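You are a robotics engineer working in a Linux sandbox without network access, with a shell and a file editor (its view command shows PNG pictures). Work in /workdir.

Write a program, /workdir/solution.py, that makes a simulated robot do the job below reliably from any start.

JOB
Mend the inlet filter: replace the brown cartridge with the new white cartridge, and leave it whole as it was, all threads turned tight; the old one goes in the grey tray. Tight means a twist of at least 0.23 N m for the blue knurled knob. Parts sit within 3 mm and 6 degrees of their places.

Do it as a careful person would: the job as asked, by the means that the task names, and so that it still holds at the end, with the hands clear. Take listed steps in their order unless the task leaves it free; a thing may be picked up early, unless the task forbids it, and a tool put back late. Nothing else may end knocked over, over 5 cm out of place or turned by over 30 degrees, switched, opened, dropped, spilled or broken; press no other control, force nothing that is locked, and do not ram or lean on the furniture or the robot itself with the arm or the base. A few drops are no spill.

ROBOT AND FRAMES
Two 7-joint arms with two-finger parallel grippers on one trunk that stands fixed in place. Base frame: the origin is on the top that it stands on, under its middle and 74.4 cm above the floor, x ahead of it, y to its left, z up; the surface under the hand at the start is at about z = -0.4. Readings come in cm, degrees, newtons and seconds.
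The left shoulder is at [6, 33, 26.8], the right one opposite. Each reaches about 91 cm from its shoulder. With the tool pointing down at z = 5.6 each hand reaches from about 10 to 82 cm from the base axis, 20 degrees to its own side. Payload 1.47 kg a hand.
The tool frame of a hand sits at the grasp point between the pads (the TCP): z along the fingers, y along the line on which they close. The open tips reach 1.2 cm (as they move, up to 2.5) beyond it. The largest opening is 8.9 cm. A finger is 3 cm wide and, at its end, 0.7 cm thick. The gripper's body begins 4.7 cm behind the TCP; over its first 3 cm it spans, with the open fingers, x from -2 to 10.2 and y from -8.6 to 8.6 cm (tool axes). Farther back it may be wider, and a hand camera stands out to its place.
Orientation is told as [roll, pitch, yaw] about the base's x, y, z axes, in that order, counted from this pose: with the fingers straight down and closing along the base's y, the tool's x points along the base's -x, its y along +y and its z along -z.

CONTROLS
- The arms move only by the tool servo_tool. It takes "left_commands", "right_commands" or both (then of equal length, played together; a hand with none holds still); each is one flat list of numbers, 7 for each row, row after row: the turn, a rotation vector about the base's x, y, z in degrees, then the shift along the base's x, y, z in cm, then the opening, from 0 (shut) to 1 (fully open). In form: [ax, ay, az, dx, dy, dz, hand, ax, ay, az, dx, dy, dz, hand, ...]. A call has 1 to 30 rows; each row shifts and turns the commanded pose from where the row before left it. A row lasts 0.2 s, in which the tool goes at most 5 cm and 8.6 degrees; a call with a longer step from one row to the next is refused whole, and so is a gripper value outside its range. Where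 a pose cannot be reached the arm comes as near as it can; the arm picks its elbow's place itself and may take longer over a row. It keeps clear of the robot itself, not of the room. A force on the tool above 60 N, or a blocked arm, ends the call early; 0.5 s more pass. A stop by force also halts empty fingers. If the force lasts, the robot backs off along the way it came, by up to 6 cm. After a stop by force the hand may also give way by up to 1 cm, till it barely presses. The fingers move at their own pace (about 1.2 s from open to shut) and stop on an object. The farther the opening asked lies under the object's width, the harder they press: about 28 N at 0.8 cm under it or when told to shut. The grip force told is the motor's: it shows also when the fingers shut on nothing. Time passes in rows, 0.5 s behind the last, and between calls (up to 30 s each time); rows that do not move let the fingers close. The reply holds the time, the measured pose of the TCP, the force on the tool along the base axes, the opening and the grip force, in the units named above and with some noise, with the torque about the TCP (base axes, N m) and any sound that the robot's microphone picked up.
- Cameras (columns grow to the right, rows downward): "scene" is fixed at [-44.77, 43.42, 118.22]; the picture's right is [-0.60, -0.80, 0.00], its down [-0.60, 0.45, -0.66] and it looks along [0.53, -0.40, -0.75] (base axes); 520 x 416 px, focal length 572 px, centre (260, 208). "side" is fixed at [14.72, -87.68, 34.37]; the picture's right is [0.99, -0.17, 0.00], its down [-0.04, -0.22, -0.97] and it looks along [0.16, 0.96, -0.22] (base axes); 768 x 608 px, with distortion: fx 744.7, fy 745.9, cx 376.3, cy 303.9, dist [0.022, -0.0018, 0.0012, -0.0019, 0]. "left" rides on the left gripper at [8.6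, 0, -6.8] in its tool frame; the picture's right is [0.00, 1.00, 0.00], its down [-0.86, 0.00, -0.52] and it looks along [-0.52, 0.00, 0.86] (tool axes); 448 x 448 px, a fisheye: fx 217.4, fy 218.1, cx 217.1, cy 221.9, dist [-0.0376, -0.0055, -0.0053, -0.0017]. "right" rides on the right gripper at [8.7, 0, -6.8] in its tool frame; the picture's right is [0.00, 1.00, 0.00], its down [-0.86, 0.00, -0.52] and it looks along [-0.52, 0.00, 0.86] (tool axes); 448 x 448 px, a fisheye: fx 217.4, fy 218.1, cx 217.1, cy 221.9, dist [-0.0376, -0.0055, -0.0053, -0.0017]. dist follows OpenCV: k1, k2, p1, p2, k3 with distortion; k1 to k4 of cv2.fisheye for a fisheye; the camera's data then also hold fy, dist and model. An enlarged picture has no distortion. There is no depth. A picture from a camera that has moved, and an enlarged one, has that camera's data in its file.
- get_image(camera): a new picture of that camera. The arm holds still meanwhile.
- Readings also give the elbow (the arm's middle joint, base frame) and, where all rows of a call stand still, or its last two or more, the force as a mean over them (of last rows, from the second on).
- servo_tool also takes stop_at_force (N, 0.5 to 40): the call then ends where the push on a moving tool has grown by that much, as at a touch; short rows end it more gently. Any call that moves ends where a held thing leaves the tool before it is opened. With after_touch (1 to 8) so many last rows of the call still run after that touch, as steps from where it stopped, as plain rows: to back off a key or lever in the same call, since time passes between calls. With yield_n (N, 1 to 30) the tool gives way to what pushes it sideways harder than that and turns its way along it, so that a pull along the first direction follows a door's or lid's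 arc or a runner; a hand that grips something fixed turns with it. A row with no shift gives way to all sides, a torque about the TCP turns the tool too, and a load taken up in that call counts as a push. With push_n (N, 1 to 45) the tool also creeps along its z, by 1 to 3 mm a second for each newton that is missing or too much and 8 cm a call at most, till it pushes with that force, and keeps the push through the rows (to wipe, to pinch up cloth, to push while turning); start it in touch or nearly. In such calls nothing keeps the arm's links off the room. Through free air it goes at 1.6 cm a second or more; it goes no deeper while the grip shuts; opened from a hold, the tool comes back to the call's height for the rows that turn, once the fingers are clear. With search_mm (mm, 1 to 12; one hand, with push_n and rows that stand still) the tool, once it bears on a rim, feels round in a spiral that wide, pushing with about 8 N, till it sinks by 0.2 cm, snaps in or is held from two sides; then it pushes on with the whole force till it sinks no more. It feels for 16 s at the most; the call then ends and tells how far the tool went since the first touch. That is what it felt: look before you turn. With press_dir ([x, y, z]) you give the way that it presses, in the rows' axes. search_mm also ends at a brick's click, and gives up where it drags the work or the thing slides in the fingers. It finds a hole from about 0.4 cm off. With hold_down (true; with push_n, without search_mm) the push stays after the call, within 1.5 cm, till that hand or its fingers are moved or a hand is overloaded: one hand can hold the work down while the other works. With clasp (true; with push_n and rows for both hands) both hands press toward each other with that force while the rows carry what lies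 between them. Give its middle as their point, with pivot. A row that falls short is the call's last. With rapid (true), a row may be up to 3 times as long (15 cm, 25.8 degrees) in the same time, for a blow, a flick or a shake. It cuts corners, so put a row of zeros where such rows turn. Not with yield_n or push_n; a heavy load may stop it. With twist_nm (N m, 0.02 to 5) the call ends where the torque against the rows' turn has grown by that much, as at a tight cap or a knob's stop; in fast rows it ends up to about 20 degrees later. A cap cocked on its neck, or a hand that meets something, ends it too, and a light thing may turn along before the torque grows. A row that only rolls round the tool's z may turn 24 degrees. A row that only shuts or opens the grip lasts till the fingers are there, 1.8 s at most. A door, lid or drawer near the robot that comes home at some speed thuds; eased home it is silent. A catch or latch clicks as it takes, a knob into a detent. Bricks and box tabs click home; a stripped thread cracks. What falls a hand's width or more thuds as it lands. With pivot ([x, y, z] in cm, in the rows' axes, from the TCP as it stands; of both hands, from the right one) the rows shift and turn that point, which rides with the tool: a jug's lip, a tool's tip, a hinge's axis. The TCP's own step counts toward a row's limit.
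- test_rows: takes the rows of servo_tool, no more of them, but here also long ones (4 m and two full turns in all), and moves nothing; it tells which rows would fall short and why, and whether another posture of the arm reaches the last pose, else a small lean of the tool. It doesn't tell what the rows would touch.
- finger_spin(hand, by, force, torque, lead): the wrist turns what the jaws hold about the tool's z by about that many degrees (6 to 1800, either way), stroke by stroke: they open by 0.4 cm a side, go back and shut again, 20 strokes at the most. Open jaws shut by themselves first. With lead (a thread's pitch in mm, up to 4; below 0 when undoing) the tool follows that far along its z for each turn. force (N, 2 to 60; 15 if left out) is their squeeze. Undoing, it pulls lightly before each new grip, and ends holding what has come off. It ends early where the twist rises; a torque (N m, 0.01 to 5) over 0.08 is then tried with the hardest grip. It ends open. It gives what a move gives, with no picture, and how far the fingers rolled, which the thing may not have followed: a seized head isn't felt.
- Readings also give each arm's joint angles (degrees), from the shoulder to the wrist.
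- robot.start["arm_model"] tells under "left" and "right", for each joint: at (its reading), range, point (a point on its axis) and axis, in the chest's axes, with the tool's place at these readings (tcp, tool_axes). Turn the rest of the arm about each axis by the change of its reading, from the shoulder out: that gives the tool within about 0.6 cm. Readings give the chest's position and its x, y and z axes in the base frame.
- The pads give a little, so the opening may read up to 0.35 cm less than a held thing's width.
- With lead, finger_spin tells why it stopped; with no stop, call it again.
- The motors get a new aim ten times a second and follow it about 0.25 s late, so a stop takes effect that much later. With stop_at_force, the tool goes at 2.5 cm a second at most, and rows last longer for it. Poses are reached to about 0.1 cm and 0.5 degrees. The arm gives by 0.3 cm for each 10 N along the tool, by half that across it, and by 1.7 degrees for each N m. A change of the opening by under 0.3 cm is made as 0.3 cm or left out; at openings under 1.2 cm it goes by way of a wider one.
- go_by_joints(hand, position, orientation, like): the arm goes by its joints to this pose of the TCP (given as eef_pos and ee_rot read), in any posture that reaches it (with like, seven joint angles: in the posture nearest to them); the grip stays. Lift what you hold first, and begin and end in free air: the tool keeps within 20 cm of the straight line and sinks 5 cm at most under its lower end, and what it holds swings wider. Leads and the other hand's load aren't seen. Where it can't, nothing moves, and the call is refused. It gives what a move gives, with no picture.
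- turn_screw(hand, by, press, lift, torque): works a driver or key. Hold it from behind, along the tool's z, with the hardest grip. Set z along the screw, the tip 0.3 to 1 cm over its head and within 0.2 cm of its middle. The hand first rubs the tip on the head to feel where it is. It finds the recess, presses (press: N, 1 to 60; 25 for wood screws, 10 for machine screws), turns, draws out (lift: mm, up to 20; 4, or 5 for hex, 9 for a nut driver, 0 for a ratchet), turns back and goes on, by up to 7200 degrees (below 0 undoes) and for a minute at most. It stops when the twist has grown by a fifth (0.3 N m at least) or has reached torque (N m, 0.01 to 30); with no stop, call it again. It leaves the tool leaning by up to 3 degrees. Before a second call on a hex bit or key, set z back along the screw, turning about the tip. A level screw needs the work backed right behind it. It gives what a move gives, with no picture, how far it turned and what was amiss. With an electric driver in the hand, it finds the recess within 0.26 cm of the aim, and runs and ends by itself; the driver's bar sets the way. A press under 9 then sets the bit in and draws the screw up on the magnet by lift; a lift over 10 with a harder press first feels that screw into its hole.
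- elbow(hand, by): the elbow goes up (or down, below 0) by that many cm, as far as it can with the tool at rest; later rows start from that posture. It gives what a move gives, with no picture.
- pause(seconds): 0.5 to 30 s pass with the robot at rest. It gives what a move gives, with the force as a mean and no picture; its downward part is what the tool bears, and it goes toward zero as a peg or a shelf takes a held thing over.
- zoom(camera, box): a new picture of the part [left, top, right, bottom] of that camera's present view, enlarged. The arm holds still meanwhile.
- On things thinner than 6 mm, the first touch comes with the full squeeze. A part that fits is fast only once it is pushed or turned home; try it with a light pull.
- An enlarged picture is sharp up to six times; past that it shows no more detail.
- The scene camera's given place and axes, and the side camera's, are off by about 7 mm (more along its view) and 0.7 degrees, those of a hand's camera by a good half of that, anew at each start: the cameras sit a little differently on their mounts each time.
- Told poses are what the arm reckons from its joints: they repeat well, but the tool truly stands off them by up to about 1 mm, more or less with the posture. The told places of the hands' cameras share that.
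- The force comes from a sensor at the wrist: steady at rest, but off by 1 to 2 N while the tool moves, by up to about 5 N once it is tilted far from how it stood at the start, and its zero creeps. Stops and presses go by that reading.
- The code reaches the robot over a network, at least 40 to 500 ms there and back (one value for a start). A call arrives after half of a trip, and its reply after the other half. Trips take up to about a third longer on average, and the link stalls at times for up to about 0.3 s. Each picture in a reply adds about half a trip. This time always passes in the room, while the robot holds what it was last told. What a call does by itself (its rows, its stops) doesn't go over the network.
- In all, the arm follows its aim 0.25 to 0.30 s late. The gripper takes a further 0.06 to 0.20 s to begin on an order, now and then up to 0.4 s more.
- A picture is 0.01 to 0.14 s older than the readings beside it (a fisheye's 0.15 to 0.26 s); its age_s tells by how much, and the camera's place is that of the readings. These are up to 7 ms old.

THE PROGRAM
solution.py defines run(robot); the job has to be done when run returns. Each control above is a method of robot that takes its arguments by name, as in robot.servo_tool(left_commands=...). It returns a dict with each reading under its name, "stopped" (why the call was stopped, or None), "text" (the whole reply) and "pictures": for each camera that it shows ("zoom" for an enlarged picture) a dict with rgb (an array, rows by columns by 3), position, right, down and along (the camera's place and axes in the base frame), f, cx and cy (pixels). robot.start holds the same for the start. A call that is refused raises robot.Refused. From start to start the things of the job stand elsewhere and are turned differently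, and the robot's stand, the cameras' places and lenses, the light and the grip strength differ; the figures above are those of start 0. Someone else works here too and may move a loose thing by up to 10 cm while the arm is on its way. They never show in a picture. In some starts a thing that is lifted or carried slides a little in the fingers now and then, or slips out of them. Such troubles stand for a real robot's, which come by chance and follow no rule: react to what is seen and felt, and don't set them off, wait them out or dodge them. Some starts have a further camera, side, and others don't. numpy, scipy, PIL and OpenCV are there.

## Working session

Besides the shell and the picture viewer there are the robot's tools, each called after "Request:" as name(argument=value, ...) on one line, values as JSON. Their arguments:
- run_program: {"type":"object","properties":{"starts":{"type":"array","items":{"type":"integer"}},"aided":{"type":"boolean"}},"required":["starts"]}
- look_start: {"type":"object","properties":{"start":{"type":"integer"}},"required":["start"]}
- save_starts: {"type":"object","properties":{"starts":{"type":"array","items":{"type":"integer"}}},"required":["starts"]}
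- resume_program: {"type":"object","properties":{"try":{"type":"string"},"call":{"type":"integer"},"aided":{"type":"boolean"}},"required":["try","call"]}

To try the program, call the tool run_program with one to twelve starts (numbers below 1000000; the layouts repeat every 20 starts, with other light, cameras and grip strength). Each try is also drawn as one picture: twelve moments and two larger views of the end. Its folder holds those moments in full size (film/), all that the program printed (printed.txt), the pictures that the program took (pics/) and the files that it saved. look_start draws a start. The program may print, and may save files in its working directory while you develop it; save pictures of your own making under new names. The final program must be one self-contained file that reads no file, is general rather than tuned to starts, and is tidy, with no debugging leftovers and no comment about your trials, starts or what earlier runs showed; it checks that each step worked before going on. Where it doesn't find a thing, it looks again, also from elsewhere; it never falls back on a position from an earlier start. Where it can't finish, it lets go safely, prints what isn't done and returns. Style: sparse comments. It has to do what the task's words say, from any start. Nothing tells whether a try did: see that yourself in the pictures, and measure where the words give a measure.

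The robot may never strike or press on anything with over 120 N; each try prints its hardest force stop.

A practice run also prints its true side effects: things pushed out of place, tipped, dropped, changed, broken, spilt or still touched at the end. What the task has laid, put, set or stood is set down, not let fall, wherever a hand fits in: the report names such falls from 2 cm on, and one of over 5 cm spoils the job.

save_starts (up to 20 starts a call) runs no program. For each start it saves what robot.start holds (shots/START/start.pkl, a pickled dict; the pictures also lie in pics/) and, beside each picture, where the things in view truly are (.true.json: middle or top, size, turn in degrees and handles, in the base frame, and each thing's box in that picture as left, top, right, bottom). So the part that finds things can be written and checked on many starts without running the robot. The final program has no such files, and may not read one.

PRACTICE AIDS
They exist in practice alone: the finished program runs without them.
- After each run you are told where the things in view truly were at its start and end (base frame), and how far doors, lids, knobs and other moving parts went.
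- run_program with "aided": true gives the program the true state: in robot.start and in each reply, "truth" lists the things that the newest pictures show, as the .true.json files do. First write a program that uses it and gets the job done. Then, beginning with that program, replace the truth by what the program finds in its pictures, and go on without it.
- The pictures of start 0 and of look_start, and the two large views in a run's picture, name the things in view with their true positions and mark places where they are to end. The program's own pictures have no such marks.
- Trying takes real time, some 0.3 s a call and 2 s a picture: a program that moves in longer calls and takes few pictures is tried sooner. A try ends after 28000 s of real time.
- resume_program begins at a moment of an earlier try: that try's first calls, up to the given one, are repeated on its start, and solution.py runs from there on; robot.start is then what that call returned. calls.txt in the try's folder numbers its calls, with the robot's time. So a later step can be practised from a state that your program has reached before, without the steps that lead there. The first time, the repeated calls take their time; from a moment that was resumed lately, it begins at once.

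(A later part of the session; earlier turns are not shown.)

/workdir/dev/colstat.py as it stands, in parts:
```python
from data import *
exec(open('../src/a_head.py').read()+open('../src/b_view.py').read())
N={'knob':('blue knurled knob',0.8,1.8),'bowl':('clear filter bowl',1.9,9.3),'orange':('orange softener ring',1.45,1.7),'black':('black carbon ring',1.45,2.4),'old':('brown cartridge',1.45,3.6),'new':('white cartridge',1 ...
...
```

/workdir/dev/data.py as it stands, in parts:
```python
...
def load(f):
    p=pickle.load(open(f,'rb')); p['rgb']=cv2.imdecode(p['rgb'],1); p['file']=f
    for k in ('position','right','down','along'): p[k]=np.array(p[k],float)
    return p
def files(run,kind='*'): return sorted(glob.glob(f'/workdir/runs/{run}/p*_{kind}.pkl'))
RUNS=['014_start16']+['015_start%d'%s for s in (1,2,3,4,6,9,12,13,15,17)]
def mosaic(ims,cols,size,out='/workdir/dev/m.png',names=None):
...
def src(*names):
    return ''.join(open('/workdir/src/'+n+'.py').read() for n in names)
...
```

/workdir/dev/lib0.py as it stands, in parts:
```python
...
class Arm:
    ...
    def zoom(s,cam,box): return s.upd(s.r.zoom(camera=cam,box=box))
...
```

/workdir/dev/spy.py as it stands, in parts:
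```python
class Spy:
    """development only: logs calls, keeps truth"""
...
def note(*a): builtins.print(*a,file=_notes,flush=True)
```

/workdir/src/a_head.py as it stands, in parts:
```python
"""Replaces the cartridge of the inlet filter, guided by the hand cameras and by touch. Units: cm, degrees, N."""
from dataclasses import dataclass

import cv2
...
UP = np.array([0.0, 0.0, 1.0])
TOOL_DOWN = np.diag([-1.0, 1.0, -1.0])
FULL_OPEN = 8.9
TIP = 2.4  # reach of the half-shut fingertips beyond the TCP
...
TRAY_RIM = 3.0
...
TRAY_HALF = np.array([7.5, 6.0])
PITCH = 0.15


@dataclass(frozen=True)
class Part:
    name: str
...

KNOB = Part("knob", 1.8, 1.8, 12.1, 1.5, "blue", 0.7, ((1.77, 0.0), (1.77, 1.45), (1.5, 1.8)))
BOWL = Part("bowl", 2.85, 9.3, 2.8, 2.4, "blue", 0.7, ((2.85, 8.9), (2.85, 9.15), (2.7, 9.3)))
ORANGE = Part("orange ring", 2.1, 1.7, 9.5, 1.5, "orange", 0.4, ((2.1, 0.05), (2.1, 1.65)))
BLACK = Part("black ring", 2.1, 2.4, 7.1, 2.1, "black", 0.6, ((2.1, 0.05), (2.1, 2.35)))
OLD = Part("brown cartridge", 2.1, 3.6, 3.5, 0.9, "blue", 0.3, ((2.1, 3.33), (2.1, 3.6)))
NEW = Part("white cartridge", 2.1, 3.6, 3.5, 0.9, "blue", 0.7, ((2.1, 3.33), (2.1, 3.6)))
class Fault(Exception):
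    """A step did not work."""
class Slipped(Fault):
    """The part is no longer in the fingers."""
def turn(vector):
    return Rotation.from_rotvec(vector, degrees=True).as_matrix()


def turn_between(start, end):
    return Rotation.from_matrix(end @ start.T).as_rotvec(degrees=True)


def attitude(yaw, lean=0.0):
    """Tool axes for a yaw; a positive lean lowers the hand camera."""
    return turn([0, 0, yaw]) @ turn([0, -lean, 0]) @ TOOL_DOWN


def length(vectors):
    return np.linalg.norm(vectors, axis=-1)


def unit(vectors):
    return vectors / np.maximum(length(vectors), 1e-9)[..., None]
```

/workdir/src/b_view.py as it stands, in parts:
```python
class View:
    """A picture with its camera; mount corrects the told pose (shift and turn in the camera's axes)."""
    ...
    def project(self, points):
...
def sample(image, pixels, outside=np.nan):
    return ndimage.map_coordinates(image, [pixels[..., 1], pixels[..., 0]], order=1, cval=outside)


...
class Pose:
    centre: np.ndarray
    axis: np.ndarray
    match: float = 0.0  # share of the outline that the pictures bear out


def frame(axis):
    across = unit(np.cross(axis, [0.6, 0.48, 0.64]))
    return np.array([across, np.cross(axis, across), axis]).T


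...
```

View /workdir/dev/m.png

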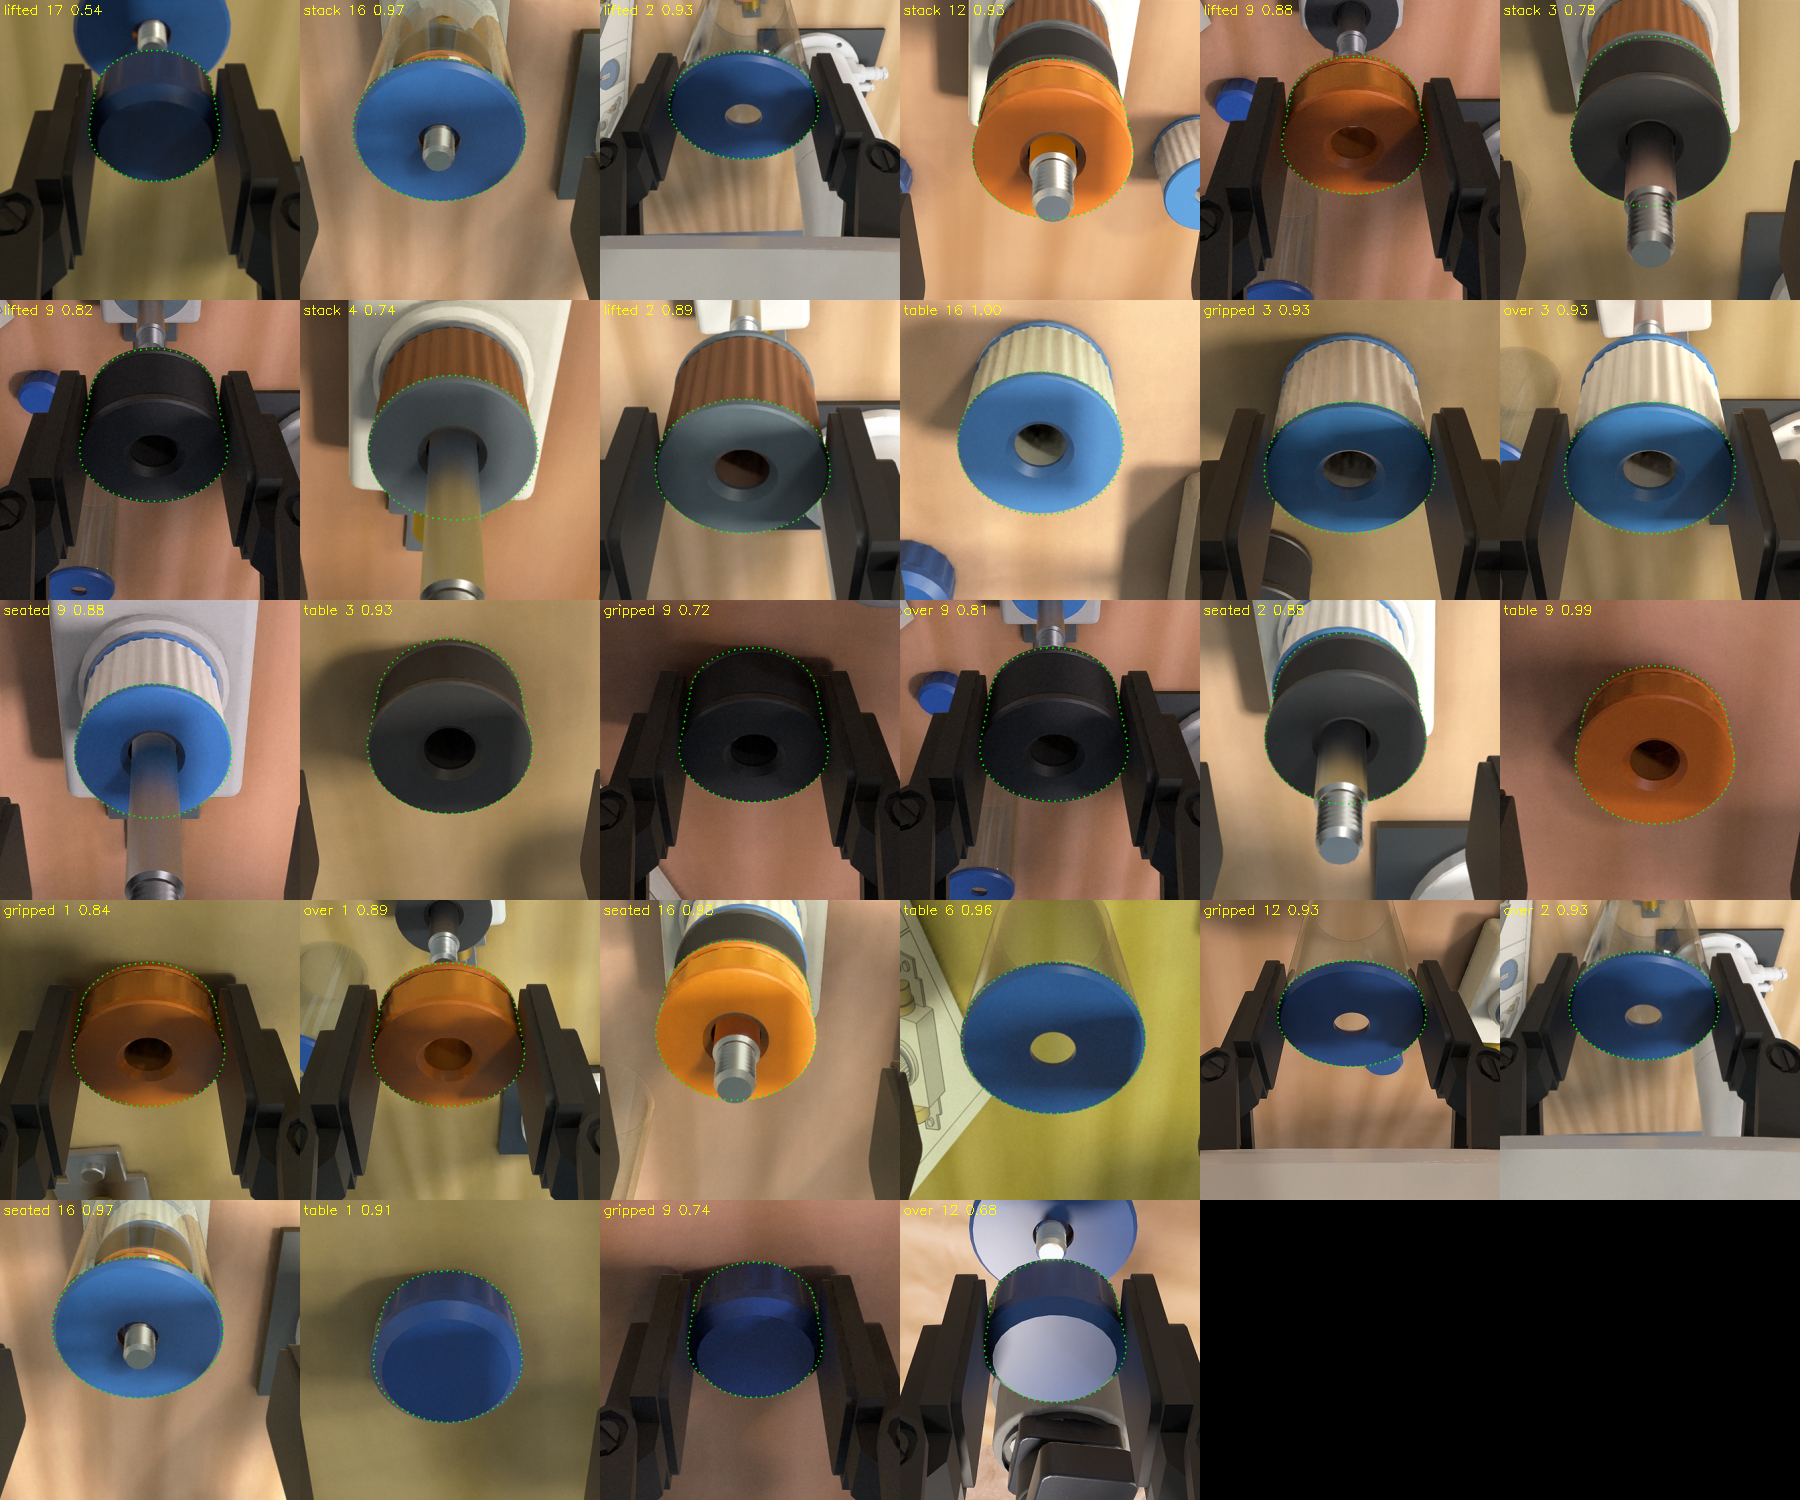

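```bash
cd /workdir && python - <<'EOF'
import re
s=open('src/a_head.py').read()
s=s.replace('((1.77, 0.0), (1.77, 1.45), (1.5, 1.8))','((1.78, 0.0), (1.78, 1.45), (1.5, 1.8))').replace('((2.1, 0.05), (2.1, 1.65))','((2.1, 0.0), (2.1, 1.66))').replace('((2.1, 0.05), (2.1, 2.35))','((2.1, 0.02), (2.1, 2.36))').replace('((2.1, 3.33), (2.1, 3.6))','((2.1, 3.33), (2.07, 3.6))')
s=s.replace('PITCH = 0.15\n','''PITCH = 0.15

CELLS = np.stack(np.meshgrid(np.arange(-10.0, 71), np.arange(-55.0, 66), 0, indexing="ij"), -1)[:, :, 0]
LEVELS = np.arange(29.0)
''')
open('src/a_head.py','w').write(s)
EOF
cat > src/c_table.py <<'EOF'


def plan(view, image, height):
    """An image of a hand camera laid out on the cells at a height; NaN where it shows the hand or nothing."""
    pixels = view.project(CELLS + UP * height)
    across, down = np.moveaxis((pixels - [view.picture["cx"], view.picture["cy"]]) / view.f, -1, 0)
    shown = (np.hypot(across, down) < 0.97) & ((down < 0.08) | (np.abs(across) > 0.62) & (down < 0.35))
    return np.where(shown, sample(image, pixels), np.nan)


def bare_table(view):
    """The pixels that have the table's tint, told from neutral by the hand's white housing."""
    tint = cv2.blur(view.light[..., ::2] - view.light[..., 1:2], (3, 3))
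    tint -= np.median(tint[395:430, 150:290], (0, 1))
    near = length(CELLS - [25, 0, 0]) < 30
    seen = np.stack([plan(view, layer, 0)[near] for layer in (*np.moveaxis(tint, 2, 0), view.hues["black"])], 1)
    seen = seen[np.isfinite(seen[:, 0])]
    strength = length(seen[:, :2])
    *wood, shade = np.median(seen[strength >= np.percentile(strength, 35)], 0)
    along, aside = tint @ unit(np.array(wood)), tint @ unit(np.array([wood[1], -wood[0]]))
    bare = (along > 0.5 * length(wood)) & (along < 1.7 * length(wood) + 0.08) & (np.abs(aside) < 0.04 + 0.3 * along)
    bare = ndimage.binary_opening(bare & (view.hues["black"] < shade + 0.9), np.ones((3, 3)))
    patches, _ = ndimage.label(bare)
    return (bare & (np.bincount(patches.ravel())[patches] > 600)).astype(float)


def carve(views, table):
    """An upper bound of the height on each cell: wherever bare table shows through, there is air."""
    heights = np.full(CELLS.shape[:2], LEVELS[-1])
    for view in views:
        bare = bare_table(view)
        for level in LEVELS:
            heights[(plan(view, bare, table + level) > 0.5) & (heights > level)] = level
    return heights


def agreed(layers):
    """The least value that any of the views gives for each cell."""
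    return np.nan_to_num(np.fmin.reduce(layers))


def contrast(layer, inside, around):
    kernel = inside / inside.sum() - around / around.sum()
    return cv2.filter2D(layer, -1, kernel)


def likely_places(views, part, height, count=4):
    """Where patches of a part's hue and about its size lie, if they are at that height; best first."""
    layers = []
    for view in views:
        hue = view.hues[part.hue]
        wood = np.median(hue[bare_table(view) > 0])
        layers.append(np.clip(2 * (plan(view, cv2.blur(hue, (3, 3)), height) - wood) / part.contrast - 1, 0, 1))
    distance = np.hypot(*np.mgrid[-6:7, -6:7])
    score = contrast(agreed(layers), distance < part.radius, np.abs(distance - part.radius - 1.8) < 0.8)
    peaks = (score == ndimage.maximum_filter(score, 5)) & (score > 0.12)
    return (CELLS[peaks] + UP * height)[np.argsort(-score[peaks])][:count]


@dataclass
class Tray:
    centre: np.ndarray
    yaw: float
    match: float = 0.0

    def outside(self, points):
        """How far points lie outside the rim; below 0 within it."""
        return np.max(np.abs((points - self.centre) @ turn([0, 0, self.yaw]))[..., :2] - TRAY_HALF, -1)


def find_tray(views, table, allowed):
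    covered = agreed([1 - plan(view, bare_table(view), table + TRAY_RIM / 2) for view in views])
    offsets = np.moveaxis(np.mgrid[-13:14, -13:14, :1], 0, -1)[:, :, 0]
    found = []
    for yaw in range(0, 180, 6):
        outside = Tray(np.zeros(3), yaw).outside(offsets)
        score = contrast(covered, outside < 0, np.abs(outside - 1.6) < 1) * allowed
        found.append(Tray(CELLS.reshape(-1, 3)[score.argmax()] + UP * table, yaw, score.max()))
    return max(found, key=lambda tray: tray.match)
EOF
cat > dev/t_survey.py <<'EOF'
from data import *
import time
exec(src('a_head','b_view','c_table'))
np.set_printoptions(precision=1,suppress=True,linewidth=170)
ims=[];names=[]
allowed=np.min([length(CELLS-q) for q in ([0,0,0],[6,33,0],[6,-33,0])],0)>12
for r in RUNS:
    ps=[load(f) for f in files(r,'left')[:4]+files(r,'right')]; T=load(files(r,'zoom')[0])['truth']
    t=time.time(); vs=[View(p,np.zeros(6)) for p in ps]
    H=carve(vs,-0.5); tr=find_tray(vs,-0.5,allowed)
    F=likely_places(vs,BOWL,12.); W=likely_places(vs,NEW,3.)
    print(r,'tray',(tr.centre-T['grey tray']['centre'])[:2],(tr.yaw-T['grey tray']['yaw']+90)%180-90,round(tr.match,2),'F',length((F-T['blue knurled knob']['centre'])[:,:2]),'W',length((W-T['white cartridge']['centre'])[:,:2]),round(time.time()-t,1))
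    v=vs[3]; ims+=[v.picture['rgb']*(1-0.7*bare_table(v))[...,None],cv2.resize(cv2.applyColorMap((np.sqrt(H/28)*255).astype(np.uint8),cv2.COLORMAP_JET)[:,:,::-1],None,fx=3,fy=3,interpolation=0)]; names+=[r,r]
mosaic(ims,6,300,names=names)
EOF
cd dev && python t_survey.py
```

```text
014_start16 tray [-0.2 -0.3] 1.0 0.96 F [ 0.3 74.8 29.9 30.4] W [ 0.4 33.5 79.2] 0.4
015_start1 tray [0.5 0. ] 3.0 0.95 F [ 1.1 59.2 14.4 59.3] W [ 0.9 53.7  8.3 63.8] 0.4
015_start2 tray [-0.4  0.3] 3.0 0.91 F [ 0.8 70.9 17.4 18. ] W [ 0.5 61.4 66.  61.3] 0.4
015_start3 tray [-0.3 -0.3] 1.0 0.99 F [ 0.2 66.5 19.9 20.6] W [ 0.6 37.1 12.5 52.1] 0.4
015_start4 tray [ 0.  -0.2] 5.0 0.86 F [ 0.8 66.2 17.2 18. ] W [ 0.4 39.  34.9 65.9] 0.4
015_start6 tray [-0.3 -1.1] -1.0 0.98 F [ 0.8 21.5 27.2 26.2] W [ 0.2 18.8 15.1 16.2] 0.4
015_start9 tray [ 0.6 -0.4] 0.0 0.97 F [ 0.8 21.1 48.9 64.9] W [ 0.5 49.4 22.8 23.1] 0.4
015_start12 tray [ 0.3 -0.1] 1.0 0.95 F [16.6 60.4  0.3 51.1] W [ 0.5 74.1 54.  17.4] 0.4
015_start13 tray [0.2 0. ] 1.0 0.97 F [ 1.2 56.8 64.4 54.5] W [ 0.3 34.8 39.9 39. ] 0.4
015_start15 tray [0.2 0.1] -8.0 0.99 F [ 0.4 14.8 14.1 15.5] W [ 0.1 50.3 11.1 39.4] 0.4
015_start17 tray [ 0.3 -0.3] -2.0 0.96 F [ 0.9 19.7 55.4 60.6] W [ 0.6 38.6 37.3 25.7] 0.4
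```

View /workdir/dev/m.png

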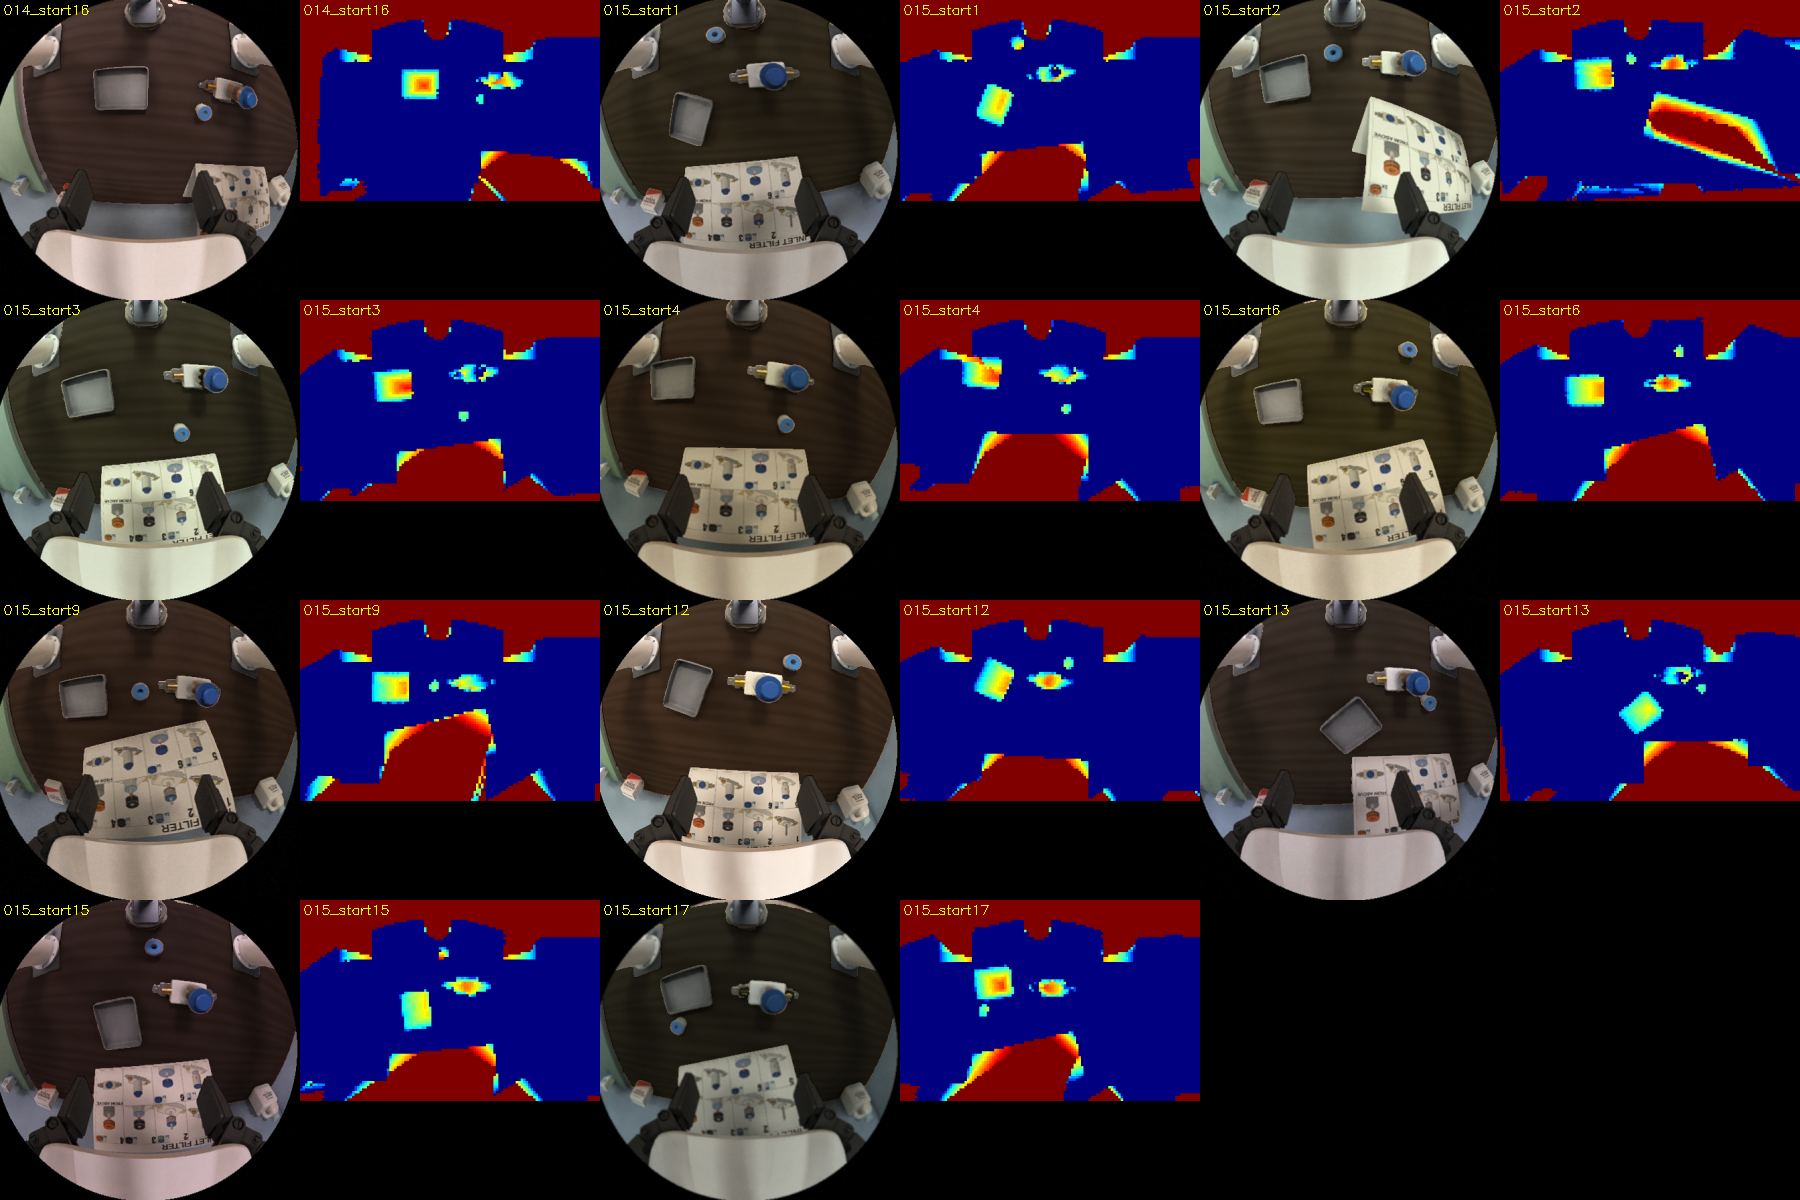

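```bash
cd /workdir && grep -h "stopped in" runs/015_start1/calls.log runs/011_start0/calls.log 2>/dev/null | sed 's/.*stopped in/stopped in/' | sed 's/[0-9.]\+/N/g' | sort | uniq -c; sed -n 18,30p runs/015_start1/calls.log | cut -c1-170; sed -n 178,184p runs/015_start12/calls.log | cut -c1-200; grep test_rows runs/015_start4/calls.log | tail -5
```

```text
      8 stopped in row N (left hand): the force on the tool changed by as much as  
     11 stopped in row N (left hand): the force on the tool changed by as much as w 
18 zoom {'camera': 'left', 'box': [161, 176, 274, 289]} 
19 servo_tool 4 t 32.4 [19.18, 5.78, 14.39] [0.2, -0.1, 9.9] F [0.3, 0.0, 0.1] T [0.0, 0.05, 0.0] w 4.77 0.1 E [ 1. 40. 55.] J7 -109.7  
20 servo_tool 3 t 34.3 [19.18, 5.77, 14.4] [0.1, -0.1, 9.9] F [0.2, 0.8, 0.4] T [-0.38, -0.02, 0.08] w 3.59 24.3 E [ 1. 40. 55.] J7 -109.7  
21 servo_tool 9 t 36.8 [19.38, 5.82, 14.5] [0.2, 0.1, -169.8] F [5.2, 0.3, 0.1] T [0.07, -0.15, -0.02] w 3.59 23.7 E [-8. 35. 53.] J7 51.0  
22 servo_tool 9 4 t 37.9 [19.38, 5.82, 14.5] [0.2, 0.1, -169.4] F [2.9, -0.8, 0.2] T [0.1, 0.01, 0.0] w 3.59 24.2 E [-8. 35. 53.] J7 51.4 stopped in row 3 (left hand): th
23 servo_tool 11 t 41.2 [19.2, 5.76, 14.35] [0.2, -0.2, 9.6] F [0.5, -0.5, 0.3] T [0.06, 0.07, 0.0] w 4.81 0.0 E [ 1. 40. 55.] J7 -109.7  
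24 servo_tool 3 t 43.1 [19.19, 5.77, 14.36] [0.2, -0.1, 9.7] F [0.3, 0.7, 0.3] T [0.06, 0.06, -0.01] w 3.59 22.6 E [ 1. 40. 55.] J7 -109.5  
25 servo_tool 9 t 45.6 [19.36, 5.81, 14.44] [0.2, 0.0, -169.9] F [6.6, 0.6, -0.1] T [0.06, 0.02, -0.02] w 3.59 22.1 E [-8. 35. 53.] J7 51.3  
26 servo_tool 9 4 t 46.7 [19.36, 5.8, 14.44] [0.1, 0.2, -169.4] F [3.4, -0.1, 0.3] T [0.14, 0.02, 0.01] w 3.59 22.0 E [-8. 35. 53.] J7 51.9 stopped in row 2 (left hand): 
27 servo_tool 11 t 50.2 [19.19, 5.74, 14.44] [0.0, -0.3, 9.8] F [0.3, -0.2, 0.1] T [0.02, 0.04, -0.01] w 4.81 0.0 E [ 1. 40. 55.] J7 -109.0  
28 servo_tool 3 t 52.1 [19.2, 5.77, 14.44] [0.1, -0.3, 9.8] F [0.0, 1.0, 0.7] T [0.07, 0.02, 0.0] w 3.59 22.7 E [ 1. 40. 55.] J7 -109.1  
29 servo_tool 9 t 54.6 [19.34, 5.8, 14.51] [0.1, 0.2, -170.0] F [6.6, 0.6, 0.2] T [0.04, 0.0, -0.03] w 3.59 22.0 E [-8. 35. 53.] J7 51.9  
30 servo_tool 9 4 t 55.9 [19.34, 5.8, 14.51] [0.1, 0.3, -169.7] F [3.9, -0.4, 0.2] T [0.05, 0.03, -0.02] w 3.59 22.9 E [-8. 35. 53.] J7 52.3 stopped in row 3 (left hand):
178 servo_tool 17 10 t 277.6 [21.99, 4.68, 8.94] [0.1, -0.3, 90.0] F [0.1, 0.3, 0.6] T [0.02, 0.03, -0.01] w 4.08 26.5 E [ 3. 33. 56.] J7 -36.2 stopped in row 17 (left hand): the force on the tool cha
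179 servo_tool 3 t 279.2 [21.99, 4.68, 8.94] [0.1, -0.3, 90.0] F [0.0, 0.0, 0.0] T [0.01, 0.0, 0.0] w 5.68 0.1 E [ 3. 33. 56.] J7 -36.2  
180 servo_tool 2 t 280.2 [21.88, 4.63, 12.95] [0.0, -0.2, 90.0] F [0.2, 0.1, -0.1] T [-0.01, 0.03, -0.01] w 5.68 0.1 E [ 0. 35. 56.] J7 -37.3  
181 zoom {'camera': 'left', 'box': [162, 188, 273, 299]} 
182 servo_tool 3 t 281.6 [21.84, 4.66, 19.09] [-0.1, -0.1, 89.9] F [0.2, -0.1, -0.1] T [0.02, 0.01, -0.01] w 5.68 0.1 E [-2. 38. 55.] J7 -38.1  
183 test_rows {'left_commands': 3} every row is in reach
184 servo_tool 6 t 283.6 [25.96, 22.04, 19.02] [0.0, 0.0, 90.0] F [0.1, -0.2, -0.1] T [0.04, 0.02, -0.01] w 6.0 0.0 E [-11.  43.  49.] J7 -60.4  
146 test_rows {'left_commands': 3} left hand would fall short: row 1, 2, 3 (row 1: the arm would meet the other arm; short by 7.1 cm and 0.0 degr
147 test_rows {'left_commands': 3} left hand would fall short: row 1, 2, 3 (row 1: the arm would meet the other arm; short by 3.1 cm and 3.0 degr
148 test_rows {'left_commands': 3} left hand would fall short: row 1, 2, 3 (row 1: the arm would meet the other arm; short by 9.0 cm and 8.0 degr
149 test_rows {'left_commands': 3} left hand would fall short: row 1, 2, 3 (row 1: the arm would meet the other arm; short by 3.9 cm and 7.0 degr
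150 test_rows {'left_commands': 3} left hand would fall short: row 1, 2, 3 (row 1: the arm would meet the other arm; short by 7.7 cm and 15.0 deg
```

```bash
cd /workdir/dev && python - <<'EOF'
from data import *
p=load(files('015_start2','left')[3]); q=load(files('015_start9','left')[3]); z=load(files('015_start1','zoom')[7]); z2=load(files('015_start12','zoom')[9])
mosaic([p['rgb'][140:340,230:430],q['rgb'][170:380,110:340],z['rgb'],z2['rgb']],2,600)
EOF
```

```text
(no output)
```

View /workdir/dev/m.png

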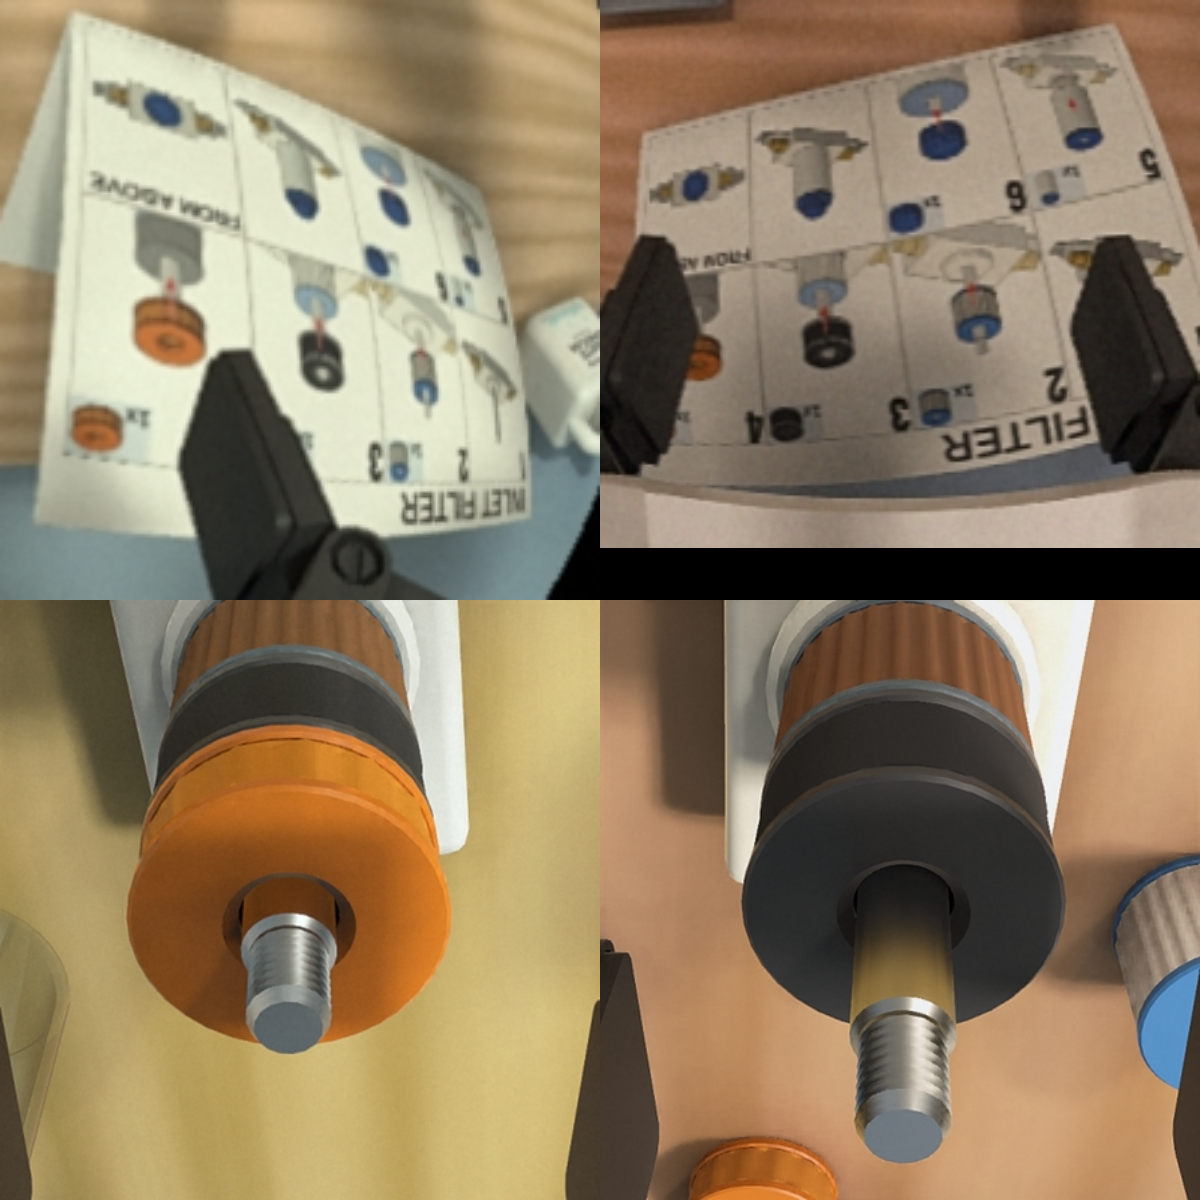

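```bash
cd /workdir && cat > src/c_table.py <<'EOF'


def plan(view, image, height):
    """An image of a hand camera laid out on the cells at a height; NaN where it shows the hand or nothing."""
    pixels = view.project(CELLS + UP * height)
    across, down = np.moveaxis((pixels - [view.picture["cx"], view.picture["cy"]]) / view.f, -1, 0)
    shown = (np.hypot(across, down) < 0.97) & ((down < 0.08) | (np.abs(across) > 0.62) & (down < 0.35))
    return np.where(shown, sample(image, pixels), np.nan)


def bare_table(view):
    """The pixels that have the table's tint, told from neutral by the hand's white housing."""
    tint = cv2.blur(view.light[..., ::2] - view.light[..., 1:2], (3, 3))
    tint -= np.median(tint[395:430, 150:290], (0, 1))
    near = length(CELLS - MIDDLE) < 32
    seen = np.stack([plan(view, layer, 0)[near] for layer in (*np.moveaxis(tint, 2, 0), view.hues["black"])], 1)
    seen = seen[np.isfinite(seen[:, 0])]
    strength = length(seen[:, :2])
    *wood, shade = np.median(seen[strength >= np.percentile(strength, 35)], 0)
    along, aside = tint @ unit(np.array(wood)), tint @ unit(np.array([wood[1], -wood[0]]))
    bare = (along > 0.5 * length(wood)) & (along < 1.7 * length(wood) + 0.08) & (np.abs(aside) < 0.04 + 0.3 * along)
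    bare = ndimage.binary_opening(bare & (view.hues["black"] < shade + 0.9), np.ones((3, 3)))
    patches, _ = ndimage.label(bare)
    return (bare & (np.bincount(patches.ravel())[patches] > 600)).astype(float)


def carve(views, table):
    """An upper bound of the height on each cell: wherever bare table shows through, there is air."""
    heights = np.full(CELLS.shape[:2], LEVELS[-1])
    for view in views:
        bare = bare_table(view)
        for level in LEVELS:
            heights[(plan(view, bare, table + level) > 0.5) & (heights > level)] = level
    return ndimage.grey_closing(heights, 3)


def agreed(layers, unseen):
    """The least value that any of the views gives for each cell."""
    return np.nan_to_num(np.fmin.reduce(layers), nan=unseen)


def contrast(layer, inside, around):
    return cv2.filter2D(layer, -1, inside / inside.sum() - around / around.sum())


def likely_places(views, part, height, allowed, others=()):
    """Where patches of a part's hue and about its size lie, if they are at that height; best first."""
    layers = []
    for view in views:
        hue = cv2.blur(view.hues[part.hue], (3, 3))
        alike = np.clip(2 * (hue - np.median(hue[bare_table(view) > 0])) / part.contrast - 1, 0, 1)
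        for other, pose in others:
            cv2.fillConvexPoly(alike, cv2.convexHull(view.project(body(other, pose, 0.3)).astype(np.int32)), 0)
        layers.append(plan(view, alike, height))
    distance = np.hypot(*np.mgrid[-6:7, -6:7])
    score = contrast(agreed(layers, 0), distance < part.radius, np.abs(distance - part.radius - 1.8) < 0.8)
    peaks = (score == ndimage.maximum_filter(score, 5)) & (score > 0.12) & allowed
    return (CELLS[peaks] + UP * height)[np.argsort(-score[peaks])][:5]


@dataclass
class Tray:
    centre: np.ndarray
    yaw: float
    match: float = 0.0

    def outside(self, points):
        """How far points lie outside the rim; below 0 within it."""
        return np.max(np.abs((points - self.centre) @ turn([0, 0, self.yaw]))[..., :2] - TRAY_HALF, -1)


def find_tray(views, table, allowed):
    covered = agreed([1 - plan(view, bare_table(view), table + TRAY_RIM / 2) for view in views], 0.5)
    offsets = np.moveaxis(np.mgrid[-13:14, -13:14, :1], 0, -1)[:, :, 0]
    found = []
    for yaw in range(0, 180, 6):
        outside = Tray(np.zeros(3), yaw).outside(offsets)
        score = contrast(covered, np.abs(outside + 1.2) < 1.2, np.abs(outside - 1.6) < 1) * allowed
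        found.append(Tray(CELLS.reshape(-1, 3)[score.argmax()] + UP * table, yaw, score.max()))
    return max(found, key=lambda tray: tray.match)


def body(part, pose, margin=0.0):
    """Points all over a part."""
    angle, radius, z = np.meshgrid(np.linspace(0, 2 * np.pi, 16, endpoint=False), [0.5, 1], np.linspace(-1, 1, 4))
    points = np.stack([radius * np.cos(angle), radius * np.sin(angle), z], -1).reshape(-1, 3)
    return pose.centre + points * (np.array([part.radius, part.radius, part.height / 2]) + margin) @ frame(pose.axis).T


def hand_shape(opening):
    """Points on the fingers, the housing, the camera and the wrist, in the tool's frame."""
    fingers = [(x, opening / 2 + out, z) for x in (-1.5, 0, 1.5)
               for out, z in ((0, TIP), (0.8, TIP), (1.3, 0), (2.2, -2), (4, -3.5), (4.2, -6))]
    housing = [(x, y, -4.7) for x in (-2, 0, 2, 4.5, 7, 10.2) for y in (0, 2.5)]
    wrist = [(x, y, z) for x, y in ((-4, 0), (-3.5, 4), (0, 7.5), (3.5, 4), (4, 0)) for z in (-8, -12, -16, -20)]
    half = np.array(fingers + housing + wrist + [(11.5, 2, -8), (11.5, 2, -11)])
    return np.vstack([half, half * [1, -1, 1]])


class Room:
    """Tells how far points are from all that stands on the table."""

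    def __init__(self, heights, table):
        self.corner = CELLS[0, 0] + UP * table
        self.field = ndimage.distance_transform_edt(np.arange(45) >= heights[..., None]) - 0.5

    def gap(self, points):
        index = np.moveaxis(points - self.corner, -1, 0)
        return ndimage.map_coordinates(self.field, index, order=1, mode="nearest").min(-1)
EOF
python - <<'EOF'
s=open('/workdir/src/a_head.py').read()
s=s.replace('LEVELS = np.arange(29.0)\n','''LEVELS = np.arange(29.0)
MIDDLE = np.array([28.0, 2.0, 0.0])  # of the space before the robot
SHOULDER = np.array([6.0, 33.0, 0.0])
OFF_ROBOT = np.min([np.hypot(CELLS[..., 0] - x, CELLS[..., 1] - y) - size
                    for x, y, size in ((0, 0, 5), (6, 33, 9), (6, -33, 9))], 0)
SURVEY = (((40, 30, 37), 60), ((46, 8, 37), 170), ((38, -14, 37), 70), ((27, 0, 35), 0))
STROKE = (10.0, 190.0)  # the yaws between which the knob is turned
''')
s=s.replace('from dataclasses import dataclass\n','from dataclasses import dataclass\n')
s+='''

def flat(vectors):
    return vectors * np.array([1.0, 1.0, 0.0])
'''
open('/workdir/src/a_head.py','w').write(s)
s=open('/workdir/src/b_view.py').read()
s=s.replace('''    match: float = 0.0  # share of the outline that the pictures bear out
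''','''    match: float = 0.0  # share of the outline that the pictures bear out

    @property
    def tilt(self):
        return np.degrees(np.arccos(np.clip(self.axis[2], -1, 1)))
''')
open('/workdir/src/b_view.py','w').write(s)
EOF
cat > src/d_arm.py <<'EOF'


class Arm:
    """Keeps track of one hand's commanded pose: place, unwrapped yaw, lean and opening."""

    def __init__(self, robot, side):
        self.robot, self.side = robot, side
        self.sign = 1 if side == "left" else -1
        self.reply = robot.start
        self.mount = np.zeros(6)
        self.yaw = self.lean = 0.0
        self.opening = FULL_OPEN
        self.adopt()

    def reading(self, name):
        return np.array(self.reply[f"{self.side}_{name}"], float)

    @property
    def place(self):
        return self.reading("eef_pos")

    @property
    def axes(self):
        return Rotation.from_euler("xyz", self.reading("ee_rot"), degrees=True).as_matrix() @ TOOL_DOWN

    def adopt(self):
        """Takes the measured pose as the commanded one."""
        self.aim, self.aim_axes = self.place, self.axes
        across = self.aim_axes[:, 1]
        yaw = np.degrees(np.arctan2(-across[0], across[1]))
        self.yaw += (yaw - self.yaw + 180) % 360 - 180
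        self.lean = np.degrees(np.arcsin(-self.aim_axes[2, 0]))

    def unwound(self, place, yaw):
        """The same yaw, counted so that the wrist stays within its range at that place."""
        x, y, _ = place - SHOULDER * [1, self.sign, 0]
        bearing = np.degrees(np.arctan2(y, x))
        return bearing + self.sign * (self.sign * (yaw - bearing) % 360)

    def take_posture(self, place, yaw, joints):
        """Goes by the joints; place and yaw are mirrored for the right arm."""
        self.reply = self.robot.go_by_joints(hand=self.side, position=[place[0], self.sign * place[1], place[2]],
                                             orientation=[0, 0, self.sign * yaw], like=joints)
        self.yaw = self.sign * yaw
        self.adopt()

    def rows(self, poses):
        rows, place, axes = [], self.aim, self.aim_axes
        for goal, yaw, lean, opening in poses:
            goal_axes = attitude(yaw, lean)
            rows += [*turn_between(axes, goal_axes), *(goal - place), min(opening / FULL_OPEN, 1.0)]
            place, axes = goal, goal_axes
        return {f"{self.side}_commands": [float(v) for v in rows]}

    def play(self, poses, **options):
        """Goes through the poses; tells whether a touch or twist that was asked for ended it."""
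        for first in range(0, len(poses), 30):
            batch, start = poses[first:first + 30], self.aim
            self.reply = self.robot.servo_tool(**self.rows(batch), **options)
            why = self.reply["stopped"] or ""
            goal, yaw, lean, self.opening = batch[-1]
            if not why and "out of reach" not in self.reply["text"]:
                self.aim, self.aim_axes, self.yaw, self.lean = goal, attitude(yaw, lean), yaw, lean
                continue
            if "row's line" in why and abs(yaw - self.yaw) + abs(lean - self.lean) < 1.5:
                way = unit(goal - start)
                self.aim = start + way * ((self.place - start) @ way)
                return True
            self.yaw = (self.yaw + yaw) / 2
            self.adopt()
            if "left the tool" in why:
                raise Slipped("the part left the fingers")
            if "row's line" in why or "torque grew" in why:
                return True
            raise Fault(why or "a pose was out of reach")
        return False

    def line(self, place=None, yaw=None, lean=None, opening=None, step=4.0, start=None):
        start = start or (self.aim, self.yaw, self.lean, self.opening)
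        end = [old if new is None else new for old, new in zip(start, (place, yaw, lean, opening))]
        shift = np.asarray(end[0], float) - start[0]
        swing = np.hypot(end[1] - start[1], end[2] - start[2])
        pure_roll = length(shift[:2]) < 0.05 and abs(shift[2]) < 0.2 and start[2] == end[2] == 0
        count = int(max(1, np.ceil(length(shift) / step), np.ceil(swing / (15 if pure_roll else 7))))
        return [(start[0] + shift * t, start[1] + (end[1] - start[1]) * t, start[2] + (end[2] - start[2]) * t, end[3])
                for t in np.arange(1, count + 1) / count]

    def move(self, place=None, yaw=None, lean=None, opening=None, step=3.0):
        poses = self.line(place, yaw, lean, opening, step)
        self.play(poses + poses[-1:])

    def steer(self, place, yaw, lean=0.0, step=1.5):
        """A move that also makes up for what the arm is off by now."""
        self.adopt()
        self.move(place, yaw, lean, step=step)

    def feel(self, place, force, step=0.25):
        return self.play(self.line(place, step=step), stop_at_force=force)

    def fingers(self, opening):
        self.play([(self.aim, self.yaw, self.lean, opening)] * 3)

    def reaches(self, poses):
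        stride = -(-len(poses) // 29)
        return "every row" in self.robot.test_rows(**self.rows(poses[::stride] + poses[-1:]))["text"]

    def grips(self, part):
        return abs(self.reading("width") - 2 * part.radius) < 0.45 and self.reading("finger_force") > 5

    def look(self):
        return View(self.robot.get_image(camera=self.side)["pictures"][self.side], self.mount)

    def close_up(self, centre, radius):
        """An enlarged picture of the ball round a point."""
        start = self.robot.start
        view = View(start["pictures"][self.side], self.mount)
        then = Rotation.from_euler("xyz", start[f"{self.side}_ee_rot"], degrees=True).as_matrix() @ TOOL_DOWN
        point = start[f"{self.side}_eef_pos"] + then @ self.axes.T @ (centre - self.place)
        half = np.clip(view.f * radius / length(point - view.place), 25, 130)
        middle = np.clip(view.project(point), half, np.array(view.light.shape[1::-1]) - half)
        box = [int(v) for v in (*(middle - half), *(middle + half))]
        return View(self.robot.zoom(camera=self.side, box=box)["pictures"]["zoom"], self.mount)
EOF
cat > dev/probe1.py <<'EOF'


def run(robot):
    robot=Spy(robot)
    A=Arm(robot,'left'); B=Arm(robot,'right')
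    for H in (A,B): H.move(np.array([*H.aim[:2],41.]))
    B.take_posture((18,78,42),165,[-75,10,0,95,0,75,-90]); note(B.reply['right_joint angles'],B.reply['right_elbow'])
    A.take_posture((34,16,40),60,[30,-25,0,115,0,90,-90])
    for p,y in SURVEY: A.move(np.array(p,float),y); A.look()
    A.move(np.array([30,8,22.]),90)
    for q in ((19,-21.8,5.5),(22.5,-26,5.5),(16,-26,5.5),(25,-35,5.5),(35,-30,2.7),(40,-35,2.7),(18.5,29.5,2.7),(17,33,2.7),(12,21,2.7),(6,20,2.7),(20,40,2.7),(8,-3,2.7),(2,10,2.7),(3,-12,2.7),(8,-20,2.7)):
        q=np.array(q,float); out=[]
        for lean in (0,-30,20):
            s=''
            for w in range(15,360,30):
                x,y,_=q-SHOULDER; yaw=np.degrees(np.arctan2(y,x))+w
                a=A.line(q+UP*12,yaw,lean); b=A.line(q,start=a[-1])
                s+='#' if A.reaches(a+b) else '.'
            out.append(s)
        note(q,*out)
EOF
cat src/a_head.py src/b_view.py src/c_table.py src/d_arm.py dev/spy.py dev/probe1.py > solution.py
```

```text
(no output)
```

Request:
run_program(starts=[4], aided=true)

```text
start 4: the program ran to its end; ended at 97 s after 553 calls; force stops 0; side effects: none; picture: runs/016_start4/film.png
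truly, at the start (base frame, cm): white cartridge middle [33.9, 11.6, 0.9], turned 82.0 degrees; black carbon ring middle [19.8, 10.2, 7.4], turned -95.0 degrees; orange softener ring middle [19.8, 10.2, 9.4], turned -95.0 degrees; clear filter bowl middle [19.8, 10.2, 6.5], turned -95.0 degrees; blue knurled knob middle [19.8, 10.2, 12.1], turned -95.0 degrees; brown cartridge middle [19.8, 10.2, 4.4], turned -95.0 degrees; scrap top [19.0, -21.8, -0.5], turned -95.0 degrees; leaflet middle [53.1, -0.6, 12.3], turned -91.0 degrees; grey tray middle [19.0, -21.8, 0.6], turned -95.0 degrees
truly, at the end (base frame, cm): white cartridge middle [33.9, 11.6, 0.9], turned 82.0 degrees; black carbon ring middle [19.8, 10.2, 7.4], turned -95.0 degrees; orange softener ring middle [19.8, 10.2, 9.4], turned -95.0 degrees; clear filter bowl middle [19.8, 10.2, 6.5], turned -95.0 degrees; blue knurled knob middle [19.8, 10.2, 12.1], turned -95.0 degrees; brown cartridge middle [19.8, 10.2, 4.4], turned -95.0 degrees; scrap top [19.0, -21.8, -0.5], turned -95.0 degrees; leaflet middle [53.1, -0.6, 12.3], turned -91.0 degrees; grey tray middle [19.0, -21.8, 0.6], turned -95.0 degrees
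```

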